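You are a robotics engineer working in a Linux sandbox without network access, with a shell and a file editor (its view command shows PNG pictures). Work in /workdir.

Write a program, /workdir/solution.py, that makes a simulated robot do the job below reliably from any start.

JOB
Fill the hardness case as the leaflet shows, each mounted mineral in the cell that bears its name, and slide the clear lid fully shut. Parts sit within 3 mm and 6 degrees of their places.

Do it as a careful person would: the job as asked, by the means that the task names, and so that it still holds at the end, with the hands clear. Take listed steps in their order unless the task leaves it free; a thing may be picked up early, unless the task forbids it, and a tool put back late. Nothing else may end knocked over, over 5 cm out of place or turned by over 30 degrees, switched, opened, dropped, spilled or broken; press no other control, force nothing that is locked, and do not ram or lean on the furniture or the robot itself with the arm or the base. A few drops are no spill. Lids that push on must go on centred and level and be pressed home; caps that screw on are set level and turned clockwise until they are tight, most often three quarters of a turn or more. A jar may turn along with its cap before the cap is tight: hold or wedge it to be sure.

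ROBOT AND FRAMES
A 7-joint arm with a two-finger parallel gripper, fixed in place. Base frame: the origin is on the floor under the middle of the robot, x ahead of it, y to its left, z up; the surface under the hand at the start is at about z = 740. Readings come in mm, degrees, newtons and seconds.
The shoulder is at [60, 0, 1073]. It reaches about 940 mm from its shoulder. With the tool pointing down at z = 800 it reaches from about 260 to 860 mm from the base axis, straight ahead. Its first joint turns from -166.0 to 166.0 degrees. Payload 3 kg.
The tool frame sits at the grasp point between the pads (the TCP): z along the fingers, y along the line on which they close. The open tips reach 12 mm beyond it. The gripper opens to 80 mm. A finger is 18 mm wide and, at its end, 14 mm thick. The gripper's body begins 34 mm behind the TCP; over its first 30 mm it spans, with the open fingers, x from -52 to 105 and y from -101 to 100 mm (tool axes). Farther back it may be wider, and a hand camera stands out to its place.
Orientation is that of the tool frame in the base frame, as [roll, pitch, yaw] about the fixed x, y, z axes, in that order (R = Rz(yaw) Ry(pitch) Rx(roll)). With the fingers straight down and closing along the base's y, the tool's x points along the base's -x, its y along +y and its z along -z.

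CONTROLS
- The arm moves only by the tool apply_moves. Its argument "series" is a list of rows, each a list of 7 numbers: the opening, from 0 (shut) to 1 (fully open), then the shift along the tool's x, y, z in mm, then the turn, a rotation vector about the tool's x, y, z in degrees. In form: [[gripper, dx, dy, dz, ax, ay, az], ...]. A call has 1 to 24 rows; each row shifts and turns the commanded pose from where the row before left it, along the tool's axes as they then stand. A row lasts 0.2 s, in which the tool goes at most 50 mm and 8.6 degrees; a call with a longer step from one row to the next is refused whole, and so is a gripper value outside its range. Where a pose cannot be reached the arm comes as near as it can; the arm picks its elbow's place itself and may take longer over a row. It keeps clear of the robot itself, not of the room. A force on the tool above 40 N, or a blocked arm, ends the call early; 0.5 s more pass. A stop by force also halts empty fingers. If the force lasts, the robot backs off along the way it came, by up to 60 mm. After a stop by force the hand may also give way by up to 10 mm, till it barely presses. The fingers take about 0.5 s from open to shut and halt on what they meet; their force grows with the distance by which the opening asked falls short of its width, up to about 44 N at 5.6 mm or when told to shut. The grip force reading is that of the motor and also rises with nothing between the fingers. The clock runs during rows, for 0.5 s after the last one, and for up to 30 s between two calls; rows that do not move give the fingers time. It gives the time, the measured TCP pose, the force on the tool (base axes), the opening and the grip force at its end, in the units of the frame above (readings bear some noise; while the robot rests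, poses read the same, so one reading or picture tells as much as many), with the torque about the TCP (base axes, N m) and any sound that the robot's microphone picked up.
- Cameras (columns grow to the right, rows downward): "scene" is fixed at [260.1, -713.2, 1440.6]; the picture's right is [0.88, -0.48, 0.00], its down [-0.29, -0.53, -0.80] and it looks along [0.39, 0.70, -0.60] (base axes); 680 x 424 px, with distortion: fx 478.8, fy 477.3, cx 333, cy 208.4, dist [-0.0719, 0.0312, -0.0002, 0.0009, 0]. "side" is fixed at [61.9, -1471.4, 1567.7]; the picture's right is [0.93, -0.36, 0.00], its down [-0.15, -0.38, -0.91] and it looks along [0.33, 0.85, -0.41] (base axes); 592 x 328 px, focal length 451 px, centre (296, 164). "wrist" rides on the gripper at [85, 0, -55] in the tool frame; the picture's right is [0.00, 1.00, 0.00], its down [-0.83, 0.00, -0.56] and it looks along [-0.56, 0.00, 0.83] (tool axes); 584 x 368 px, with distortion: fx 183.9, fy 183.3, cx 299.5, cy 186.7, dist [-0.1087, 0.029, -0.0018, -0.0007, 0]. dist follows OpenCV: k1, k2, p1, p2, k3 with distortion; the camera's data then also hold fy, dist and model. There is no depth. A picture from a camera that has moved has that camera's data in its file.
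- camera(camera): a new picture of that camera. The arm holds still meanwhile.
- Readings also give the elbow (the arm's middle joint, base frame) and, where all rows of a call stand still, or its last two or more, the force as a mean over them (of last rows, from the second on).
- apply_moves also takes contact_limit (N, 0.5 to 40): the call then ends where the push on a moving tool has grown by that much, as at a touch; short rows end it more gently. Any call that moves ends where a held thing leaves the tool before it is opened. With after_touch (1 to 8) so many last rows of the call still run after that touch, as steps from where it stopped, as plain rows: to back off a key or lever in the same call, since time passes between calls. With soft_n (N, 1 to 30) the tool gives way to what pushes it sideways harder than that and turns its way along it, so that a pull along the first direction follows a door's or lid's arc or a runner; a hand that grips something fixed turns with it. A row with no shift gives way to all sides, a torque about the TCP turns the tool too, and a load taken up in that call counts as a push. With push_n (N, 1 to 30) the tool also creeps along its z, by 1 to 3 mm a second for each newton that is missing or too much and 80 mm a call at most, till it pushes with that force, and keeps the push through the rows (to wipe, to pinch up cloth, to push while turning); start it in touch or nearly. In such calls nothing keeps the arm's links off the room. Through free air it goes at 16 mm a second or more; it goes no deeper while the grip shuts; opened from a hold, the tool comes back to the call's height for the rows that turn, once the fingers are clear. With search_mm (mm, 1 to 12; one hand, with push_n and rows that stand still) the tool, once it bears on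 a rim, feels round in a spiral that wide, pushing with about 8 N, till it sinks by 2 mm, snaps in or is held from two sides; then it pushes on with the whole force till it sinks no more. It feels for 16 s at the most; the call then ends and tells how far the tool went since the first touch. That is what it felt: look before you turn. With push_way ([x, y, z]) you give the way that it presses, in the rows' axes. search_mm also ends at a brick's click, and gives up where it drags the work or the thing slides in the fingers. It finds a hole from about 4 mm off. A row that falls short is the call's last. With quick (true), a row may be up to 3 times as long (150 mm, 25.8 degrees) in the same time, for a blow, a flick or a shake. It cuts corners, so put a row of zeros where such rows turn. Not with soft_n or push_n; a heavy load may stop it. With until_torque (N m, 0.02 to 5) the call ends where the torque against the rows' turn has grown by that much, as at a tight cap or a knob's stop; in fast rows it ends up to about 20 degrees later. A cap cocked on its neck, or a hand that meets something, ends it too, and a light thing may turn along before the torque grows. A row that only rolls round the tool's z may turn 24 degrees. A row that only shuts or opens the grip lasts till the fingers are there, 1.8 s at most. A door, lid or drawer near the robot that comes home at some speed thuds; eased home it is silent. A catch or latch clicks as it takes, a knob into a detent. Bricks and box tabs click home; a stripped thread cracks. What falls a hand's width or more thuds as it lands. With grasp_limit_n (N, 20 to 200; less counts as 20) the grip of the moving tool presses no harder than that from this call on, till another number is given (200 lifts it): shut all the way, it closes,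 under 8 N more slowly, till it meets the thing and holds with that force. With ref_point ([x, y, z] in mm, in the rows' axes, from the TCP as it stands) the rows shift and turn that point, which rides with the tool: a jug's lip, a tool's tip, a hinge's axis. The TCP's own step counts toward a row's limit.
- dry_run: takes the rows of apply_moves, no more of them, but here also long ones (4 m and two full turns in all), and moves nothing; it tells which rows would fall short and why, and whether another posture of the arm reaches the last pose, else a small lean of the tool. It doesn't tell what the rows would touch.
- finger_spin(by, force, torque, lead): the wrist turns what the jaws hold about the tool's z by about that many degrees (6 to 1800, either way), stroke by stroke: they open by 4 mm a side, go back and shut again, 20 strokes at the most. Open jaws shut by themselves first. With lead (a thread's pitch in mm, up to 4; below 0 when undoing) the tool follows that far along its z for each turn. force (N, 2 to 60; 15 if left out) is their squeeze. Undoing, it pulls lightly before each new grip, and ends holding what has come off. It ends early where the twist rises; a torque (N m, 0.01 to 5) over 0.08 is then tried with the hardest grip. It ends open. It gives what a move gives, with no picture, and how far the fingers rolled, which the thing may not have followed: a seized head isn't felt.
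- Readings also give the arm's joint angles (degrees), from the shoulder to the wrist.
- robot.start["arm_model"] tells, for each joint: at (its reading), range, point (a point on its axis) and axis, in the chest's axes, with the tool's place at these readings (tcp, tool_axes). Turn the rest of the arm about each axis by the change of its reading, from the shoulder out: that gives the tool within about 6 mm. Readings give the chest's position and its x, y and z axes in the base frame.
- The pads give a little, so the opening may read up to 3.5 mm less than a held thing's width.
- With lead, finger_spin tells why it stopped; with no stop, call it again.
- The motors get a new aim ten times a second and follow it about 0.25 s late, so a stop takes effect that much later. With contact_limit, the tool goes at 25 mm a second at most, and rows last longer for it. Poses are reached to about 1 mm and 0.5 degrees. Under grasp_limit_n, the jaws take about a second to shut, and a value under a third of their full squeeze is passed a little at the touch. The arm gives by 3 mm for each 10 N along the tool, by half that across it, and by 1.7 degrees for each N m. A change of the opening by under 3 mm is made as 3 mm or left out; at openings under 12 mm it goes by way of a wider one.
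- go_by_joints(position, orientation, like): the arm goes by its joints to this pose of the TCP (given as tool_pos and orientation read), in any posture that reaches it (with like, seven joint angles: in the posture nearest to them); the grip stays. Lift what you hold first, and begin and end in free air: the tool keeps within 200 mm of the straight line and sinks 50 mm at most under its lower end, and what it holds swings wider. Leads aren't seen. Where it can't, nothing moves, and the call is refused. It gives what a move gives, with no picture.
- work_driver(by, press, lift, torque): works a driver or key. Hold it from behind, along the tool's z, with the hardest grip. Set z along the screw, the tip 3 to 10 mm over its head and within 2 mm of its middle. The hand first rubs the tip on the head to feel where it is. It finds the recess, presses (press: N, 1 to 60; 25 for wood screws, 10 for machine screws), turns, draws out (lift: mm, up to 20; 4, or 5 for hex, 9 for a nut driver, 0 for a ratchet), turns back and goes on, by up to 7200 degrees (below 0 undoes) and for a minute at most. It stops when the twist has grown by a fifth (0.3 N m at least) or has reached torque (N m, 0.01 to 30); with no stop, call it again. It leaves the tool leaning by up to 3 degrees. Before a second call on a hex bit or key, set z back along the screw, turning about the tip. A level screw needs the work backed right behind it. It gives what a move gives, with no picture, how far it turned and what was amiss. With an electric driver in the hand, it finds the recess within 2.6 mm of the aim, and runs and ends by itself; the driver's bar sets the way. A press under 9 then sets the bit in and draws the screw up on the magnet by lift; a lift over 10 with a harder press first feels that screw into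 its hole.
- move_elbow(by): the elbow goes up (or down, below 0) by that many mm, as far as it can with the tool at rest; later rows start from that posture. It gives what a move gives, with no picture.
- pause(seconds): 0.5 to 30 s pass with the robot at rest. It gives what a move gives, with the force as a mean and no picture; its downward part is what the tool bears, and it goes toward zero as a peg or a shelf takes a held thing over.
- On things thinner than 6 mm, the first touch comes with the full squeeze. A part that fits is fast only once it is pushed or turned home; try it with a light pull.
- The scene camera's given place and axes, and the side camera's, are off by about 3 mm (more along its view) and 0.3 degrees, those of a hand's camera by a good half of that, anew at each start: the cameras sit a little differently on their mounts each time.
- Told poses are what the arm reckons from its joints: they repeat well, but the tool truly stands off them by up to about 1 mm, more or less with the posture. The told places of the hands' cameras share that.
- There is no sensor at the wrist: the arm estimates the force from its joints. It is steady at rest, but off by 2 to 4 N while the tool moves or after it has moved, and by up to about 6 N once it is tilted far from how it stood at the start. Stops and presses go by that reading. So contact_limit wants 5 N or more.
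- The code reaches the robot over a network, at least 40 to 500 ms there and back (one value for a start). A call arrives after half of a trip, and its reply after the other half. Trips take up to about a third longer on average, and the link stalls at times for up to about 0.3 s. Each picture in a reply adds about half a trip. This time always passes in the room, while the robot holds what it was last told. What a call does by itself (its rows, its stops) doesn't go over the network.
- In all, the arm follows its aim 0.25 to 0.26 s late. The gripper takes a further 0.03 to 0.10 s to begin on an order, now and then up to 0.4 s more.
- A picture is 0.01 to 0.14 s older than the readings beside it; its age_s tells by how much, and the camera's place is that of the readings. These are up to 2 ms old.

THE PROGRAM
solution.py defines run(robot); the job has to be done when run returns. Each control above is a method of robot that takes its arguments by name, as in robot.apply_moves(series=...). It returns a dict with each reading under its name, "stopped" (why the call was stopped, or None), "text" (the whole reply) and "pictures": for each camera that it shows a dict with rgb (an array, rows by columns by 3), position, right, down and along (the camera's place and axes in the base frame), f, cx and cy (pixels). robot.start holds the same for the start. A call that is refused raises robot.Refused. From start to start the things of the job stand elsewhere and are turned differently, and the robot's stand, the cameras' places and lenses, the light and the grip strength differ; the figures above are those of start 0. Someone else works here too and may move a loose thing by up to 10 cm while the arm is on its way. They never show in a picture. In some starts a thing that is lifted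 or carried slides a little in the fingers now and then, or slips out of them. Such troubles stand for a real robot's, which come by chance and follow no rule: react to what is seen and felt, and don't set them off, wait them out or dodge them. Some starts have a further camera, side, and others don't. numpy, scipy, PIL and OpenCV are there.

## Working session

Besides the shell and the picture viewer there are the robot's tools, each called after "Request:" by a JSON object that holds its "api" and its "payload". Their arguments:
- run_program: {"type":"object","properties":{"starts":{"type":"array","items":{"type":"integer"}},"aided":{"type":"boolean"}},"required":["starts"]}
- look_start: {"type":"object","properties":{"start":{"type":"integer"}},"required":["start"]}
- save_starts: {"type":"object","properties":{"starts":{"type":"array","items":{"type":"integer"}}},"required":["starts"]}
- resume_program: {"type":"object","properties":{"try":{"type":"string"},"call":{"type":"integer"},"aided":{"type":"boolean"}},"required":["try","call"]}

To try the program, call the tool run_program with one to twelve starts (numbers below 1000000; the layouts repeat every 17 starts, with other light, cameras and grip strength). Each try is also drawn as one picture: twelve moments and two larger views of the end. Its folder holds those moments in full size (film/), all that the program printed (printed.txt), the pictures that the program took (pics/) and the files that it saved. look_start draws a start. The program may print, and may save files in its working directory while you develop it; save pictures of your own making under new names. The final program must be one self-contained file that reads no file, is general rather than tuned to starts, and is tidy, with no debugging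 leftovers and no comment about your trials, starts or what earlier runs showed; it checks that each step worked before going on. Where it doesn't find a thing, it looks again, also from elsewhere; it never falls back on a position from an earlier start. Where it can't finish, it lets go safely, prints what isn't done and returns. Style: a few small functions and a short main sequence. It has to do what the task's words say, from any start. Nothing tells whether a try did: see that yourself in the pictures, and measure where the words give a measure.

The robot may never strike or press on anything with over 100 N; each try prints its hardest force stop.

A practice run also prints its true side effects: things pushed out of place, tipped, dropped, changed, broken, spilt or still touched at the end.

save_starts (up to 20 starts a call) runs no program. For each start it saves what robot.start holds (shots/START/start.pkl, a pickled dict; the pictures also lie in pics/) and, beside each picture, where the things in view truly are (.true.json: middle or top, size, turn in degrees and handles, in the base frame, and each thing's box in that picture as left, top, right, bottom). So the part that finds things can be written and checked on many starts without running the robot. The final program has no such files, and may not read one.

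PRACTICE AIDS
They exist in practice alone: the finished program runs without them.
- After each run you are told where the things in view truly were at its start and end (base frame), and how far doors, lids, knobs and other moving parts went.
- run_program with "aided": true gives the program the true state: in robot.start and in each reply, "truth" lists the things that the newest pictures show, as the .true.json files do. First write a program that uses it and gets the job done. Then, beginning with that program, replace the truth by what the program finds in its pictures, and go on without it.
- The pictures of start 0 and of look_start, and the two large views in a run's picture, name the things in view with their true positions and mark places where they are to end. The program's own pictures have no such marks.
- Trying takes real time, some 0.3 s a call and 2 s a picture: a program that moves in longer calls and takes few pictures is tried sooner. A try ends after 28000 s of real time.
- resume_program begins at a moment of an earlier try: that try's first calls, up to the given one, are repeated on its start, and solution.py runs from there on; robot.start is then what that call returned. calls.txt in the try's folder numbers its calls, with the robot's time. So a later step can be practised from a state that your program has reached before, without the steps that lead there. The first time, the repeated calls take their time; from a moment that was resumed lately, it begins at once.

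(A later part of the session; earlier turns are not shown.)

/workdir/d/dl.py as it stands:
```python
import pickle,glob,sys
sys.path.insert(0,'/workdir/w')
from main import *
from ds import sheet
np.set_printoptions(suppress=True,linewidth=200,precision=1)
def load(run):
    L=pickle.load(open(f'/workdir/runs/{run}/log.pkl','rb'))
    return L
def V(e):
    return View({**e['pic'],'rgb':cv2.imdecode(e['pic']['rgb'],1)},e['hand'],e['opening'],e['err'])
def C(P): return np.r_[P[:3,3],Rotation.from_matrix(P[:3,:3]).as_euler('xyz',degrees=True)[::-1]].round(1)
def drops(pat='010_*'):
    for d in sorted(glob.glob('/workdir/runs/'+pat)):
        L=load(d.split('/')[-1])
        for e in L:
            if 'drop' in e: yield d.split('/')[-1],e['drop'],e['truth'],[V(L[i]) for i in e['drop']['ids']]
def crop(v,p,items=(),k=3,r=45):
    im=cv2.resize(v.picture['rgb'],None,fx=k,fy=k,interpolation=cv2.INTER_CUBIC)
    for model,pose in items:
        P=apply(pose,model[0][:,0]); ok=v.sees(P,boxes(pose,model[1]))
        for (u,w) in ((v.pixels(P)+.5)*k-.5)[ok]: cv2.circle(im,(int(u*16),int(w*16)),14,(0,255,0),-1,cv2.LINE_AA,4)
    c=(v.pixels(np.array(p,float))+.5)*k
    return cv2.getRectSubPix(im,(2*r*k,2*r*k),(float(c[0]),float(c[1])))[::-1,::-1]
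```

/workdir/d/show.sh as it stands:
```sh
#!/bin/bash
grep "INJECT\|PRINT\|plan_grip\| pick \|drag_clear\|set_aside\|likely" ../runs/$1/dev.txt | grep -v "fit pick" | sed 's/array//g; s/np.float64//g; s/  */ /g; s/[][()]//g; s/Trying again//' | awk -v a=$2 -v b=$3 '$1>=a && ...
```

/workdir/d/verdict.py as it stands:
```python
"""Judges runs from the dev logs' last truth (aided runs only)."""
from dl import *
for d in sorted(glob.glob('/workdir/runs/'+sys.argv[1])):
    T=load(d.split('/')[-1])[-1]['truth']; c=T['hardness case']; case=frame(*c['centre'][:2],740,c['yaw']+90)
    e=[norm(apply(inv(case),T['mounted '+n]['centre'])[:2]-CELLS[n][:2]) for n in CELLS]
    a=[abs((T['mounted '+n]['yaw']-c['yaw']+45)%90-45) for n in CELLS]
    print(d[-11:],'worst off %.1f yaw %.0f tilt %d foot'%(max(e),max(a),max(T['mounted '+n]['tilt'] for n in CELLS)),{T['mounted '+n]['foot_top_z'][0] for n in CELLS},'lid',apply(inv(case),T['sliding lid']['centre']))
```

Request:
{"api": "run_program", "payload": {"starts": [42,43,44,45,46,47,48,53,58,70], "aided": true}}

```text
start 42: the program ran to its end; ended at 494 s after 365 calls; force stops 0; side effects: none; picture: runs/027_start42/film.png
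truly, at the start (base frame, mm): hardness case middle [648.0, -80.0, 771.0], turned -92.0 degrees; mounted talc middle [701.0, 92.0, 768.0], turned -142.0 degrees; mounted gypsum middle [656.0, 334.0, 757.0], turned 11.0 degrees; mounted calcite middle [552.0, 180.0, 765.0], turned -88.0 degrees; mounted fluorite middle [684.0, 233.0, 766.0], turned -159.0 degrees; mounted apatite middle [766.0, 328.0, 758.0], turned 109.0 degrees; mounted orthoclase middle [530.0, 102.0, 766.0], turned 99.0 degrees; mounted quartz middle [711.0, 338.0, 757.0], turned -179.0 degrees; mounted topaz middle [508.0, 336.0, 759.0], turned -85.0 degrees; mounted corundum middle [558.0, 236.0, 766.0], turned 157.0 degrees; sliding lid middle [572.0, -406.0, 769.0], turned -156.0 degrees; mineral board middle [630.0, 180.0, 746.0], turned -90.0 degrees
truly, at the end (base frame, mm): hardness case middle [648.0, -80.0, 771.0], turned -92.0 degrees; mounted talc middle [709.0, -25.0, 769.0], turned 178.0 degrees; mounted gypsum middle [706.0, -82.0, 767.0], turned -92.0 degrees; mounted calcite middle [704.0, -140.0, 766.0], turned 178.0 degrees; mounted fluorite middle [650.0, -23.0, 767.0], turned 178.0 degrees; mounted apatite middle [648.0, -80.0, 768.0], turned 88.0 degrees; mounted orthoclase middle [647.0, -137.0, 767.0], turned -2.0 degrees; mounted quartz middle [592.0, -21.0, 767.0], turned 88.0 degrees; mounted topaz middle [590.0, -79.0, 769.0], turned 178.0 degrees; mounted corundum middle [588.0, -135.0, 768.0], turned 88.0 degrees; sliding lid middle [648.0, -84.0, 805.0], turned -92.0 degrees; hardness case leaflet middle [923.0, -138.0, 873.0], turned -90.0 degrees; mineral board middle [630.0, 180.0, 746.0], turned -90.0 degrees; lid board middle [625.0, -372.0, 748.0],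 turned -90.0 degrees
Done: all nine minerals sit in their cells and the lid is shut.

start 43: the program ran to its end; ended at 478 s after 352 calls; force stops 0; side effects: none; picture: runs/027_start43/film.png
truly, at the start (base frame, mm): hardness case middle [661.0, 15.0, 771.0], turned -86.0 degrees; mounted talc middle [554.0, 437.0, 759.0], turned -63.0 degrees; mounted gypsum middle [695.0, 432.0, 757.0], turned -162.0 degrees; mounted calcite middle [602.0, 280.0, 765.0], turned -88.0 degrees; mounted fluorite middle [758.0, 204.0, 766.0], turned -81.0 degrees; mounted apatite middle [657.0, 375.0, 767.0], turned 99.0 degrees; mounted orthoclase middle [602.0, 204.0, 766.0], turned -84.0 degrees; mounted quartz middle [777.0, 336.0, 766.0], turned 153.0 degrees; mounted topaz middle [581.0, 365.0, 768.0], turned 53.0 degrees; mounted corundum middle [677.0, 311.0, 766.0], turned -7.0 degrees; sliding lid middle [643.0, -304.0, 769.0], turned 138.0 degrees; mineral board middle [680.0, 280.0, 746.0], turned -90.0 degrees
truly, at the end (base frame, mm): hardness case middle [661.0, 15.0, 771.0], turned -86.0 degrees; mounted talc middle [716.0, 76.0, 769.0], turned -176.0 degrees; mounted gypsum middle [719.0, 19.0, 767.0], turned 94.0 degrees; mounted calcite middle [724.0, -39.0, 766.0], turned -176.0 degrees; mounted fluorite middle [658.0, 72.0, 767.0], turned -176.0 degrees; mounted apatite middle [662.0, 14.0, 768.0], turned 4.0 degrees; mounted orthoclase middle [666.0, -43.0, 767.0], turned -176.0 degrees; mounted quartz middle [599.0, 68.0, 767.0], turned 94.0 degrees; mounted topaz middle [604.0, 11.0, 769.0], turned 4.0 degrees; mounted corundum middle [608.0, -47.0, 768.0], turned -86.0 degrees; sliding lid middle [662.0, 11.0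, 805.0], turned 94.0 degrees; mineral board middle [680.0, 280.0, 746.0], turned -90.0 degrees; lid board middle [693.0, -250.0, 748.0], turned -92.0 degrees; hardness case leaflet middle [978.0, 43.0, 873.0], turned -88.0 degrees
Done: all nine minerals sit in their cells and the lid is shut.

start 44: the program ran to its end; ended at 1114 s after 634 calls; force stops 0; side effects: none; picture: runs/027_start44/film.png
truly, at the start (base frame, mm): hardness case middle [673.0, -87.0, 771.0], turned -88.0 degrees; mounted talc middle [778.0, 202.0, 768.0], turned 116.0 degrees; mounted gypsum middle [744.0, 339.0, 757.0], turned -97.0 degrees; mounted calcite middle [575.0, 167.0, 765.0], turned -90.0 degrees; mounted fluorite middle [778.0, 96.0, 766.0], turned 11.0 degrees; mounted apatite middle [714.0, 270.0, 767.0], turned 71.0 degrees; mounted orthoclase middle [600.0, 102.0, 766.0], turned -85.0 degrees; mounted quartz middle [542.0, 338.0, 757.0], turned -73.0 degrees; mounted topaz middle [646.0, 259.0, 768.0], turned -108.0 degrees; mounted corundum middle [658.0, 173.0, 766.0], turned -21.0 degrees; sliding lid middle [670.0, -428.0, 769.0], turned 28.0 degrees
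truly, at the end (base frame, mm): hardness case middle [673.0, -87.0, 771.0], turned -88.0 degrees; mounted talc middle [729.0, -27.0, 769.0], turned 92.0 degrees; mounted gypsum middle [731.0, -85.0, 767.0], turned -178.0 degrees; mounted calcite middle [733.0, -142.0, 766.0], turned -178.0 degrees; mounted fluorite middle [672.0, -29.0, 767.0], turned 92.0 degrees; mounted apatite middle [673.0, -87.0, 768.0], turned 2.0 degrees; mounted orthoclase middle [676.0, -144.0, 767.0], turned -178.0 degrees; mounted quartz middle [612.0, -30.0, 767.0], turned -178.0 degrees; mounted topaz middle [616.0, -89.0, 769.0], turned -178.0 degrees; mounted corundum middle [618.0, -146.0, 768.0], turned -88.0 degrees; sliding lid middle [673.0, -91.0, 805.0], turned 92.0 degrees; hardness case leaflet middle [960.0, -86.0, 873.0], turned -95.0 degrees; mineral board middle [679.0, 177.0, 746.0], turned -91.0 degrees; lid board middle [690.0, -390.0, 748.0], turned -93.0 degrees
Setback: the talc is not where it was
Setback: stopped in row 5: the held thing left the tool; the commanded pose is now the measured one
Setback: stopped in row 7: the held thing left the tool; the commanded pose is now the measured one
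Setback: stopped in row 7: the held thing left the tool; the commanded pose is now the measured one
Setback: stopped in row 4: the held thing left the tool; the commanded pose is now the measured one
Setback: stopped in row 5: the held thing left the tool; the commanded pose is now the measured one
Setback: the lid is held up on its way into the slot
Done: all nine minerals sit in their cells and the lid is shut.

start 45: the program ran to its end; ended at 711 s after 449 calls; force stops 0; side effects: none; picture: runs/027_start45/film.png
truly, at the start (base frame, mm): hardness case middle [646.0, -135.0, 771.0], turned -92.0 degrees; mounted talc middle [630.0, 54.0, 768.0], turned -86.0 degrees; mounted gypsum middle [566.0, 115.0, 766.0], turned 62.0 degrees; mounted calcite middle [755.0, 284.0, 756.0], turned 7.0 degrees; mounted fluorite middle [617.0, 210.0, 766.0], turned -94.0 degrees; mounted apatite middle [682.0, 209.0, 767.0], turned 72.0 degrees; mounted orthoclase middle [552.0, 54.0, 766.0], turned -84.0 degrees; mounted quartz middle [717.0, 66.0, 766.0], turned 95.0 degrees; mounted topaz middle [680.0, 278.0, 759.0], turned -170.0 degrees; mounted corundum middle [548.0, 199.0, 766.0], turned -51.0 degrees; sliding lid middle [595.0, -438.0, 769.0], turned 158.0 degrees; mineral board middle [630.0, 130.0, 746.0], turned -90.0 degrees
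truly, at the end (base frame, mm): hardness case middle [646.0, -134.0, 771.0], turned -92.0 degrees; mounted talc middle [706.0, -78.0, 769.0], turned 179.0 degrees; mounted gypsum middle [704.0, -136.0, 767.0], turned -2.0 degrees; mounted calcite middle [702.0, -194.0, 766.0], turned -92.0 degrees; mounted fluorite middle [648.0, -76.0, 767.0], turned 178.0 degrees; mounted apatite middle [646.0, -135.0, 768.0], turned -2.0 degrees; mounted orthoclase middle [644.0, -192.0, 767.0], turned 178.0 degrees; mounted quartz middle [590.0, -75.0, 767.0], turned -2.0 degrees; mounted topaz middle [588.0, -132.0, 769.0], turned 88.0 degrees; mounted corundum middle [587.0, -190.0, 768.0], turned -92.0 degrees; sliding lid middle [647.0, -138.0, 805.0], turned 88.0 degrees; hardness case leaflet middle [902.0, -133.0, 873.0], turned -88.0 degrees; lid board middle [623.0, -400.0, 748.0], turned -95.0 degrees; mineral board middle [630.0, 130.0, 746.0], turned -90.0 degrees
Setback: stopped in row 6: the held thing left the tool; the commanded pose is now the measured one
Setback: stopped in row 3: the held thing left the tool; the commanded pose is now the measured one
Setback: stopped in row 6: the held thing left the tool; the commanded pose is now the measured one
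Setback: stopped in row 9: the held thing left the tool; the commanded pose is now the measured one
Setback: stopped in row 5: the held thing left the tool; the commanded pose is now the measured one
Done: all nine minerals sit in their cells and the lid is shut.

start 46: the program ran to its end; ended at 499 s after 322 calls; force stops 0; side effects: none; picture: runs/027_start46/film.png
truly, at the start (base frame, mm): hardness case middle [655.0, -39.0, 771.0], turned -95.0 degrees; mounted talc middle [692.0, 156.0, 768.0], turned -1.0 degrees; mounted gypsum middle [556.0, 144.0, 766.0], turned 101.0 degrees; mounted calcite middle [539.0, 377.0, 756.0], turned 178.0 degrees; mounted fluorite middle [530.0, 222.0, 766.0], turned 22.0 degrees; mounted apatite middle [671.0, 319.0, 767.0], turned -97.0 degrees; mounted orthoclase middle [615.0, 218.0, 766.0], turned 43.0 degrees; mounted quartz middle [731.0, 210.0, 766.0], turned -137.0 degrees; mounted topaz middle [538.0, 309.0, 768.0], turned -134.0 degrees; mounted corundum middle [640.0, 387.0, 757.0], turned 71.0 degrees; sliding lid middle [579.0, -410.0, 769.0], turned -43.0 degrees; lid board middle [628.0, -324.0, 748.0], turned -83.0 degrees
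truly, at the end (base frame, mm): hardness case middle [655.0, -39.0, 771.0], turned -95.0 degrees; mounted talc middle [718.0, 14.0, 769.0], turned -95.0 degrees; mounted gypsum middle [714.0, -44.0, 767.0], turned -5.0 degrees; mounted calcite middle [709.0, -100.0, 766.0], turned 85.0 degrees; mounted fluorite middle [661.0, 19.0, 767.0], turned -95.0 degrees; mounted apatite middle [656.0, -39.0, 768.0], turned 175.0 degrees; mounted orthoclase middle [650.0, -96.0, 767.0], turned -5.0 degrees; mounted quartz middle [603.0, 23.0, 767.0], turned 175.0 degrees; mounted topaz middle [598.0, -34.0, 769.0], turned 175.0 degrees; mounted corundum middle [593.0, -91.0, 768.0], turned -4.0 degrees; sliding lid middle [655.0, -42.0, 805.0], turned -95.0 degrees; hardness case leaflet middle [904.0, -97.0, 873.0], turned -92.0 degrees; mineral board middle [630.0, 230.0, 746.0], turned -90.0 degrees; lid board middle [628.0, -324.0, 748.0], turned -83.0 degrees
Done: all nine minerals sit in their cells and the lid is shut.

start 47: the program ran to its end; ended at 500 s after 318 calls; force stops 0; side effects: none; picture: runs/027_start47/film.png
truly, at the start (base frame, mm): hardness case middle [700.0, -37.0, 771.0], turned -83.0 degrees; mounted talc middle [764.0, 385.0, 759.0], turned 89.0 degrees; mounted gypsum middle [619.0, 302.0, 766.0], turned 179.0 degrees; mounted calcite middle [623.0, 243.0, 765.0], turned 99.0 degrees; mounted fluorite middle [541.0, 387.0, 757.0], turned -172.0 degrees; mounted apatite middle [682.0, 292.0, 767.0], turned 53.0 degrees; mounted orthoclase middle [763.0, 157.0, 766.0], turned 26.0 degrees; mounted quartz middle [678.0, 388.0, 757.0], turned 157.0 degrees; mounted topaz middle [682.0, 164.0, 768.0], turned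 -44.0 degrees; mounted corundum middle [585.0, 146.0, 766.0], turned -10.0 degrees; sliding lid middle [631.0, -382.0, 769.0], turned 30.0 degrees
truly, at the end (base frame, mm): hardness case middle [700.0, -36.0, 771.0], turned -84.0 degrees; mounted talc middle [751.0, 28.0, 769.0], turned 7.0 degrees; mounted gypsum middle [758.0, -30.0, 767.0], turned 96.0 degrees; mounted calcite middle [764.0, -87.0, 766.0], turned 6.0 degrees; mounted fluorite middle [693.0, 21.0, 767.0], turned 97.0 degrees; mounted apatite middle [700.0, -36.0, 768.0], turned 6.0 degrees; mounted orthoclase middle [707.0, -93.0, 767.0], turned 6.0 degrees; mounted quartz middle [635.0, 14.0, 767.0], turned 96.0 degrees; mounted topaz middle [643.0, -43.0, 769.0], turned -83.0 degrees; mounted corundum middle [649.0, -100.0, 768.0], turned -84.0 degrees; sliding lid middle [700.0, -40.0, 805.0], turned 96.0 degrees; hardness case leaflet middle [962.0, 26.0, 873.0], turned -96.0 degrees; mineral board middle [680.0, 230.0, 746.0], turned -90.0 degrees; lid board middle [675.0, -311.0, 748.0], turned -86.0 degrees
Done: all nine minerals sit in their cells and the lid is shut.

start 48: the program ran to its end; ended at 549 s after 339 calls; force stops 0; side effects: none; picture: runs/027_start48/film.png
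truly, at the start (base frame, mm): hardness case middle [694.0, -78.0, 771.0], turned -86.0 degrees; mounted talc middle [661.0, 102.0, 768.0], turned 123.0 degrees; mounted gypsum middle [710.0, 336.0, 757.0], turned 7.0 degrees; mounted calcite middle [622.0, 251.0, 765.0], turned 53.0 degrees; mounted fluorite middle [732.0, 95.0, 766.0], turned 73.0 degrees; mounted apatite middle [569.0, 329.0, 758.0], turned 105.0 degrees; mounted orthoclase middle [598.0, 171.0, 766.0], turned 135.0 degrees; mounted quartz middle [733.0, 189.0, 766.0], turned -154.0 degrees; mounted topaz middle [816.0, 332.0, 759.0], turned 109.0 degrees; mounted corundum middle [647.0, 338.0, 757.0], turned -37.0 degrees; sliding lid middle [638.0, -462.0, 768.0], turned -97.0 degrees
truly, at the end (base frame, mm): hardness case middle [694.0, -77.0, 771.0], turned -86.0 degrees; mounted talc middle [749.0, -16.0, 769.0], turned 94.0 degrees; mounted gypsum middle [752.0, -74.0, 767.0], turned -86.0 degrees; mounted calcite middle [756.0, -131.0, 766.0], turned 4.0 degrees; mounted fluorite middle [691.0, -20.0, 767.0], turned 4.0 degrees; mounted apatite middle [695.0, -77.0, 768.0], turned 4.0 degrees; mounted orthoclase middle [698.0, -135.0, 767.0], turned 94.0 degrees; mounted quartz middle [632.0, -24.0, 767.0], turned -176.0 degrees; mounted topaz middle [637.0, -81.0, 769.0], turned 4.0 degrees; mounted corundum middle [641.0, -138.0, 768.0], turned -86.0 degrees; sliding lid middle [695.0, -81.0, 805.0], turned -86.0 degrees; hardness case leaflet middle [953.0, -144.0, 873.0], turned -88.0 degrees; mineral board middle [680.0, 180.0, 746.0], turned -90.0 degrees; lid board middle [662.0, -375.0, 748.0], turned -90.0 degrees
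Done: all nine minerals sit in their cells and the lid is shut.

start 53: the program ran to its end; ended at 600 s after 389 calls; force stops 0; side effects: none; picture: runs/027_start53/film.png
truly, at the start (base frame, mm): hardness case middle [751.0, -28.0, 771.0], turned -88.0 degrees; mounted talc middle [730.0, 154.0, 768.0], turned -86.0 degrees; mounted gypsum middle [825.0, 304.0, 766.0], turned -97.0 degrees; mounted calcite middle [652.0, 230.0, 765.0], turned -88.0 degrees; mounted fluorite middle [726.0, 284.0, 766.0], turned -63.0 degrees; mounted apatite middle [828.0, 380.0, 758.0], turned -122.0 degrees; mounted orthoclase middle [652.0, 154.0, 766.0], turned -84.0 degrees; mounted quartz middle [808.0, 184.0, 766.0], turned -108.0 degrees; mounted topaz middle [710.0, 226.0, 768.0], turned 6.0 degrees; mounted corundum middle [675.0, 385.0, 757.0], turned 93.0 degrees; sliding lid middle [713.0, -408.0, 767.0], turned 10.0 degrees; lid board middle [717.0, -312.0, 748.0], turned -103.0 degrees
truly, at the end (base frame, mm): hardness case middle [751.0, -29.0, 771.0], turned -88.0 degrees; mounted talc middle [808.0, 31.0, 769.0], turned -178.0 degrees; mounted gypsum middle [810.0, -27.0, 767.0], turned -88.0 degrees; mounted calcite middle [812.0, -84.0, 766.0], turned -88.0 degrees; mounted fluorite middle [750.0, 29.0, 767.0], turned -88.0 degrees; mounted apatite middle [752.0, -29.0, 768.0], turned 92.0 degrees; mounted orthoclase middle [754.0, -87.0, 767.0], turned -178.0 degrees; mounted quartz middle [692.0, 27.0, 767.0], turned -178.0 degrees; mounted topaz middle [693.0, -31.0, 769.0], turned -87.0 degrees; mounted corundum middle [695.0, -88.0, 768.0], turned 2.0 degrees; sliding lid middle [752.0, -33.0, 805.0], turned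 92.0 degrees; hardness case leaflet middle [1031.0, -44.0, 873.0], turned -89.0 degrees; mineral board middle [730.0, 230.0, 746.0], turned -90.0 degrees; lid board middle [717.0, -312.0, 748.0], turned -103.0 degrees
Done: all nine minerals sit in their cells and the lid is shut.

start 58: the program ran to its end; ended at 481 s after 315 calls; force stops 0; side effects: none; picture: runs/027_start58/film.png
truly, at the start (base frame, mm): hardness case middle [559.0, -80.0, 771.0], turned -84.0 degrees; mounted talc middle [631.0, 94.0, 768.0], turned 37.0 degrees; mounted gypsum middle [696.0, 266.0, 766.0], turned -179.0 degrees; mounted calcite middle [566.0, 166.0, 765.0], turned -88.0 degrees; mounted fluorite middle [750.0, 170.0, 766.0], turned -83.0 degrees; mounted apatite middle [494.0, 333.0, 758.0], turned 71.0 degrees; mounted orthoclase middle [566.0, 90.0, 766.0], turned -84.0 degrees; mounted quartz middle [487.0, 151.0, 757.0], turned -128.0 degrees; mounted topaz middle [637.0, 171.0, 768.0], turned -173.0 degrees; mounted corundum middle [608.0, 336.0, 757.0], turned 94.0 degrees; sliding lid middle [695.0, -449.0, 769.0], turned -165.0 degrees; mineral board middle [644.0, 167.0, 746.0], turned -90.0 degrees
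truly, at the end (base frame, mm): hardness case middle [559.0, -80.0, 771.0], turned -84.0 degrees; mounted talc middle [611.0, -17.0, 769.0], turned 6.0 degrees; mounted gypsum middle [617.0, -74.0, 767.0], turned 96.0 degrees; mounted calcite middle [623.0, -131.0, 766.0], turned -174.0 degrees; mounted fluorite middle [553.0, -23.0, 767.0], turned -174.0 degrees; mounted apatite middle [559.0, -80.0, 768.0], turned 6.0 degrees; mounted orthoclase middle [566.0, -137.0, 767.0], turned -174.0 degrees; mounted quartz middle [495.0, -29.0, 767.0], turned -174.0 degrees; mounted topaz middle [502.0, -87.0, 769.0], turned 96.0 degrees; mounted corundum middle [508.0, -143.0, 768.0], turned 6.0 degrees; sliding lid middle [560.0, -84.0, 805.0], turned -84.0 degrees; mineral board middle [644.0, 167.0, 746.0], turned -90.0 degrees; lid board middle [624.0, -390.0, 748.0], turned -78.0 degrees; hardness case leaflet middle [918.0, -72.0, 873.0], turned -89.0 degrees
Done: all nine minerals sit in their cells and the lid is shut.

start 70: the program ran to its end; ended at 584 s after 335 calls; force stops 0; side effects: none; picture: runs/027_start70/film.png
truly, at the start (base frame, mm): hardness case middle [751.0, -28.0, 771.0], turned -88.0 degrees; mounted talc middle [730.0, 154.0, 768.0], turned -86.0 degrees; mounted gypsum middle [825.0, 304.0, 766.0], turned -97.0 degrees; mounted calcite middle [652.0, 230.0, 765.0], turned -88.0 degrees; mounted fluorite middle [726.0, 284.0, 766.0], turned -63.0 degrees; mounted apatite middle [828.0, 380.0, 758.0], turned -122.0 degrees; mounted orthoclase middle [652.0, 154.0, 766.0], turned -84.0 degrees; mounted quartz middle [808.0, 184.0, 766.0], turned -108.0 degrees; mounted topaz middle [710.0, 226.0, 768.0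], turned 6.0 degrees; mounted corundum middle [675.0, 385.0, 757.0], turned 93.0 degrees; sliding lid middle [713.0, -408.0, 767.0], turned 10.0 degrees; lid board middle [717.0, -312.0, 748.0], turned -103.0 degrees
truly, at the end (base frame, mm): hardness case middle [751.0, -28.0, 771.0], turned -88.0 degrees; mounted talc middle [808.0, 31.0, 769.0], turned -178.0 degrees; mounted gypsum middle [810.0, -27.0, 767.0], turned -88.0 degrees; mounted calcite middle [811.0, -84.0, 766.0], turned -88.0 degrees; mounted fluorite middle [750.0, 29.0, 767.0], turned -88.0 degrees; mounted apatite middle [752.0, -29.0, 768.0], turned -178.0 degrees; mounted orthoclase middle [754.0, -85.0, 767.0], turned -178.0 degrees; mounted quartz middle [692.0, 28.0, 767.0], turned -178.0 degrees; mounted topaz middle [694.0, -30.0, 769.0], turned -89.0 degrees; mounted corundum middle [696.0, -87.0, 768.0], turned 2.0 degrees; sliding lid middle [752.0, -32.0, 805.0], turned 92.0 degrees; hardness case leaflet middle [1031.0, -44.0, 873.0], turned -89.0 degrees; mineral board middle [730.0, 230.0, 746.0], turned -90.0 degrees; lid board middle [717.0, -312.0, 748.0], turned -103.0 degrees
Done: all nine minerals sit in their cells and the lid is shut.
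```

```bash
cd /workdir/d; export OMP_NUM_THREADS=1; python verdict.py '027*'; ./show.sh 027_start44 0 1200 130 | grep -v "plan_grip" | head -50; grep -B7 -A1 "lid is held up" ../runs/027_start44/dev.txt | sed 's/  */ /g; s/[][()]//g' | cut -c1-150
```

```text
027_start42 worst off 1.4 yaw 0 tilt 0 foot {750.0} lid [ 0.1 -4.  65. ]
027_start43 worst off 1.5 yaw 0 tilt 0 foot {750.0} lid [ 0.7 -4.1 65. ]
027_start44 worst off 1.5 yaw 0 tilt 0 foot {750.0} lid [-0.1 -4.  65. ]
027_start45 worst off 1.0 yaw 1 tilt 0 foot {750.0} lid [ 1.1 -4.  65. ]
027_start46 worst off 2.2 yaw 1 tilt 0 foot {750.0} lid [ 0.3 -3.  65. ]
027_start47 worst off 2.0 yaw 1 tilt 0 foot {750.0} lid [-0.4 -4.  65. ]
027_start48 worst off 1.5 yaw 0 tilt 0 foot {750.0} lid [ 0.7 -4.1 65. ]
027_start53 worst off 1.4 yaw 1 tilt 0 foot {750.0} lid [ 0.9 -4.  65. ]
027_start58 worst off 1.2 yaw 0 tilt 0 foot {750.0} lid [ 0.6 -4.1 65. ]
027_start70 worst off 1.5 yaw 1 tilt 0 foot {750.0} lid [ 0.9 -4.  65. ]
 60.6 PRINT Setback: the talc is not where it was
 100.0 pick talc True 33.4  0.1 0. -11.6 0. 0.2 0.  730.2 143.2 841.8 26. -0.2 -0.2 731.0, 143.0, 820.0, 858.0, 116.0, 0
 156.0 pick calcite True 33.4  0.2 0. -11.6 0. -0.2 0.  574.2 167.9 841.4 89.6 0.2 0.3 574.0, 167.0, 819.0, 852.0, -90.0, 0
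 204.3 PRINT Setback: stopped in row 5: the held thing left the tool; the commanded pose is now the measured one
 244.2 pick gypsum True 33.4  -0.1 0. -11.9 0. -0.1 0.  745.2 353.2 842.2 82.2 -0.2 0.3 745.0, 351.0, 819.0, 853.0, -98.0, 0
 252.8 PRINT Setback: stopped in row 7: the held thing left the tool; the commanded pose is now the measured one
 290.8 pick gypsum True 33.4  -0.2 0. -12.1 0. -0.3 0.  633.5 -80.7 842.4 5.4 0.3 -0.1 634.0, -81.0, 820.0, 854.0, -174.0, 0
 375.8 pick fluorite True 33.4  -0.2 0. -12. 0. -0. 0.  777.3 96.8 841.6 10.9 0.1 0.  778.0, 96.0, 819.0, 854.0, 11.0, 0
 381.3 PRINT Setback: stopped in row 7: the held thing left the tool; the commanded pose is now the measured one
 420.0 pick fluorite True 33.4  -0.1 0. -12.7 0. -0. 0.  512. 4.8 841.9 -4.6 0.1 0.  512.0, 4.0, 820.0, 855.0, 86.0, 0
 469.9 pick orthoclase True 33.4  -0. 0. -12. 0. 0.2 0.  598.9 103.9 842. 94.8 -0.2 0.1 599.0, 102.0, 820.0, 853.0, -85.0, 0
 516.5 pick apatite True 33.4  0.1 0. -12.2 0. 0.2 0.  713.5 271.3 842.1 70.8 -0.2 -0.1 714.0, 270.0, 819.0, 854.0, 71.0, 0
 605.0 pick quartz True 33.4  0.2 0. -12.8 0. -0. 0.  541.2 338.7 842.4 107.1 0. 0.2 541.0, 338.0, 819.0, 853.0, -73.0, 0
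 616.8 PRINT Setback: stopped in row 4: the held thing left the tool; the commanded pose is now the measured one
 657.7 pick quartz True 33.2  -0.5 0. -15.9 0. -0. 0.  612.7 -25.7 841.8 -2.1 -0.9 12.4 613.0, -24.0, 811.0, 854.0, 179.0, 15
 706.8 PRINT Setback: stopped in row 5: the held thing left the tool; the commanded pose is now the measured one
 746.0 pick corundum True 33.4  0.1 0. -12.5 0. -0. 0.  655.1 169.1 842.6 43.3 0. -0.  655.0, 168.0, 820.0, 855.0, -46.0, 0
 831.6 pick topaz True 33.4  -0.1 0. -12.9 0. -0.1 0.  645.9 259.6 842.4 72. 0.1 0.  646.0, 259.0, 818.0, 856.0, -108.0, 0
1022.0 PRINT Setback: the lid is held up on its way into the slot
1113.3 PRINT Done: all nine minerals sit in their cells and the lid is shut.
1016.6 fit knob_in_hand KNOB 168  679.5 -330.1 828.6 91.5 -0. -0.2 d  0. 0.1 0.7 -0. -0. 0.  0.59
1016.6 fit check_way CASE 168 674.6 -85. 740.7 1.7 0. 0.  d  1.6 0.3 0.5 0. 0. -0.1 0.54
1019.8 move 584 True  680.1 -307.6 813.4 91.8 0. 0.  miss -0.6 0.5 -0.3 -1.9, -0.6, 1.6
1019.8 fit knob_in_hand KNOB 169  678.9 -306.8 799.2 92. -0. -0.1 d  0. 0.2 0.3 -0. -0. -0.  0.60
1019.8 fit check_way CASE 169 674.2 -85.3 740.4 1.8 -0. -0.  d  1.1 0.1 0.1 -0. -0. 0.  0.68
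1019.8 stop 586 stopped in row 4: the force on the tool changed by as much a 679.6, -299.1, 813.3 -1.9, -0.5, 0.0 23.6
1022.0 move 586 False  679.4 -284.7 813.7 91.8 0. 0.  miss  0.2 -14.4 -0.4 -1.9, -0.5, 0.0
1022.0 PRINT Setback: the lid is held up on its way into the slot
1024.4 move 587 True  680.6 -330.3 813.3 92. 0. -0.2 miss  0.2 -0.3 -0.4 -2.9, 1.3, 1.4
```

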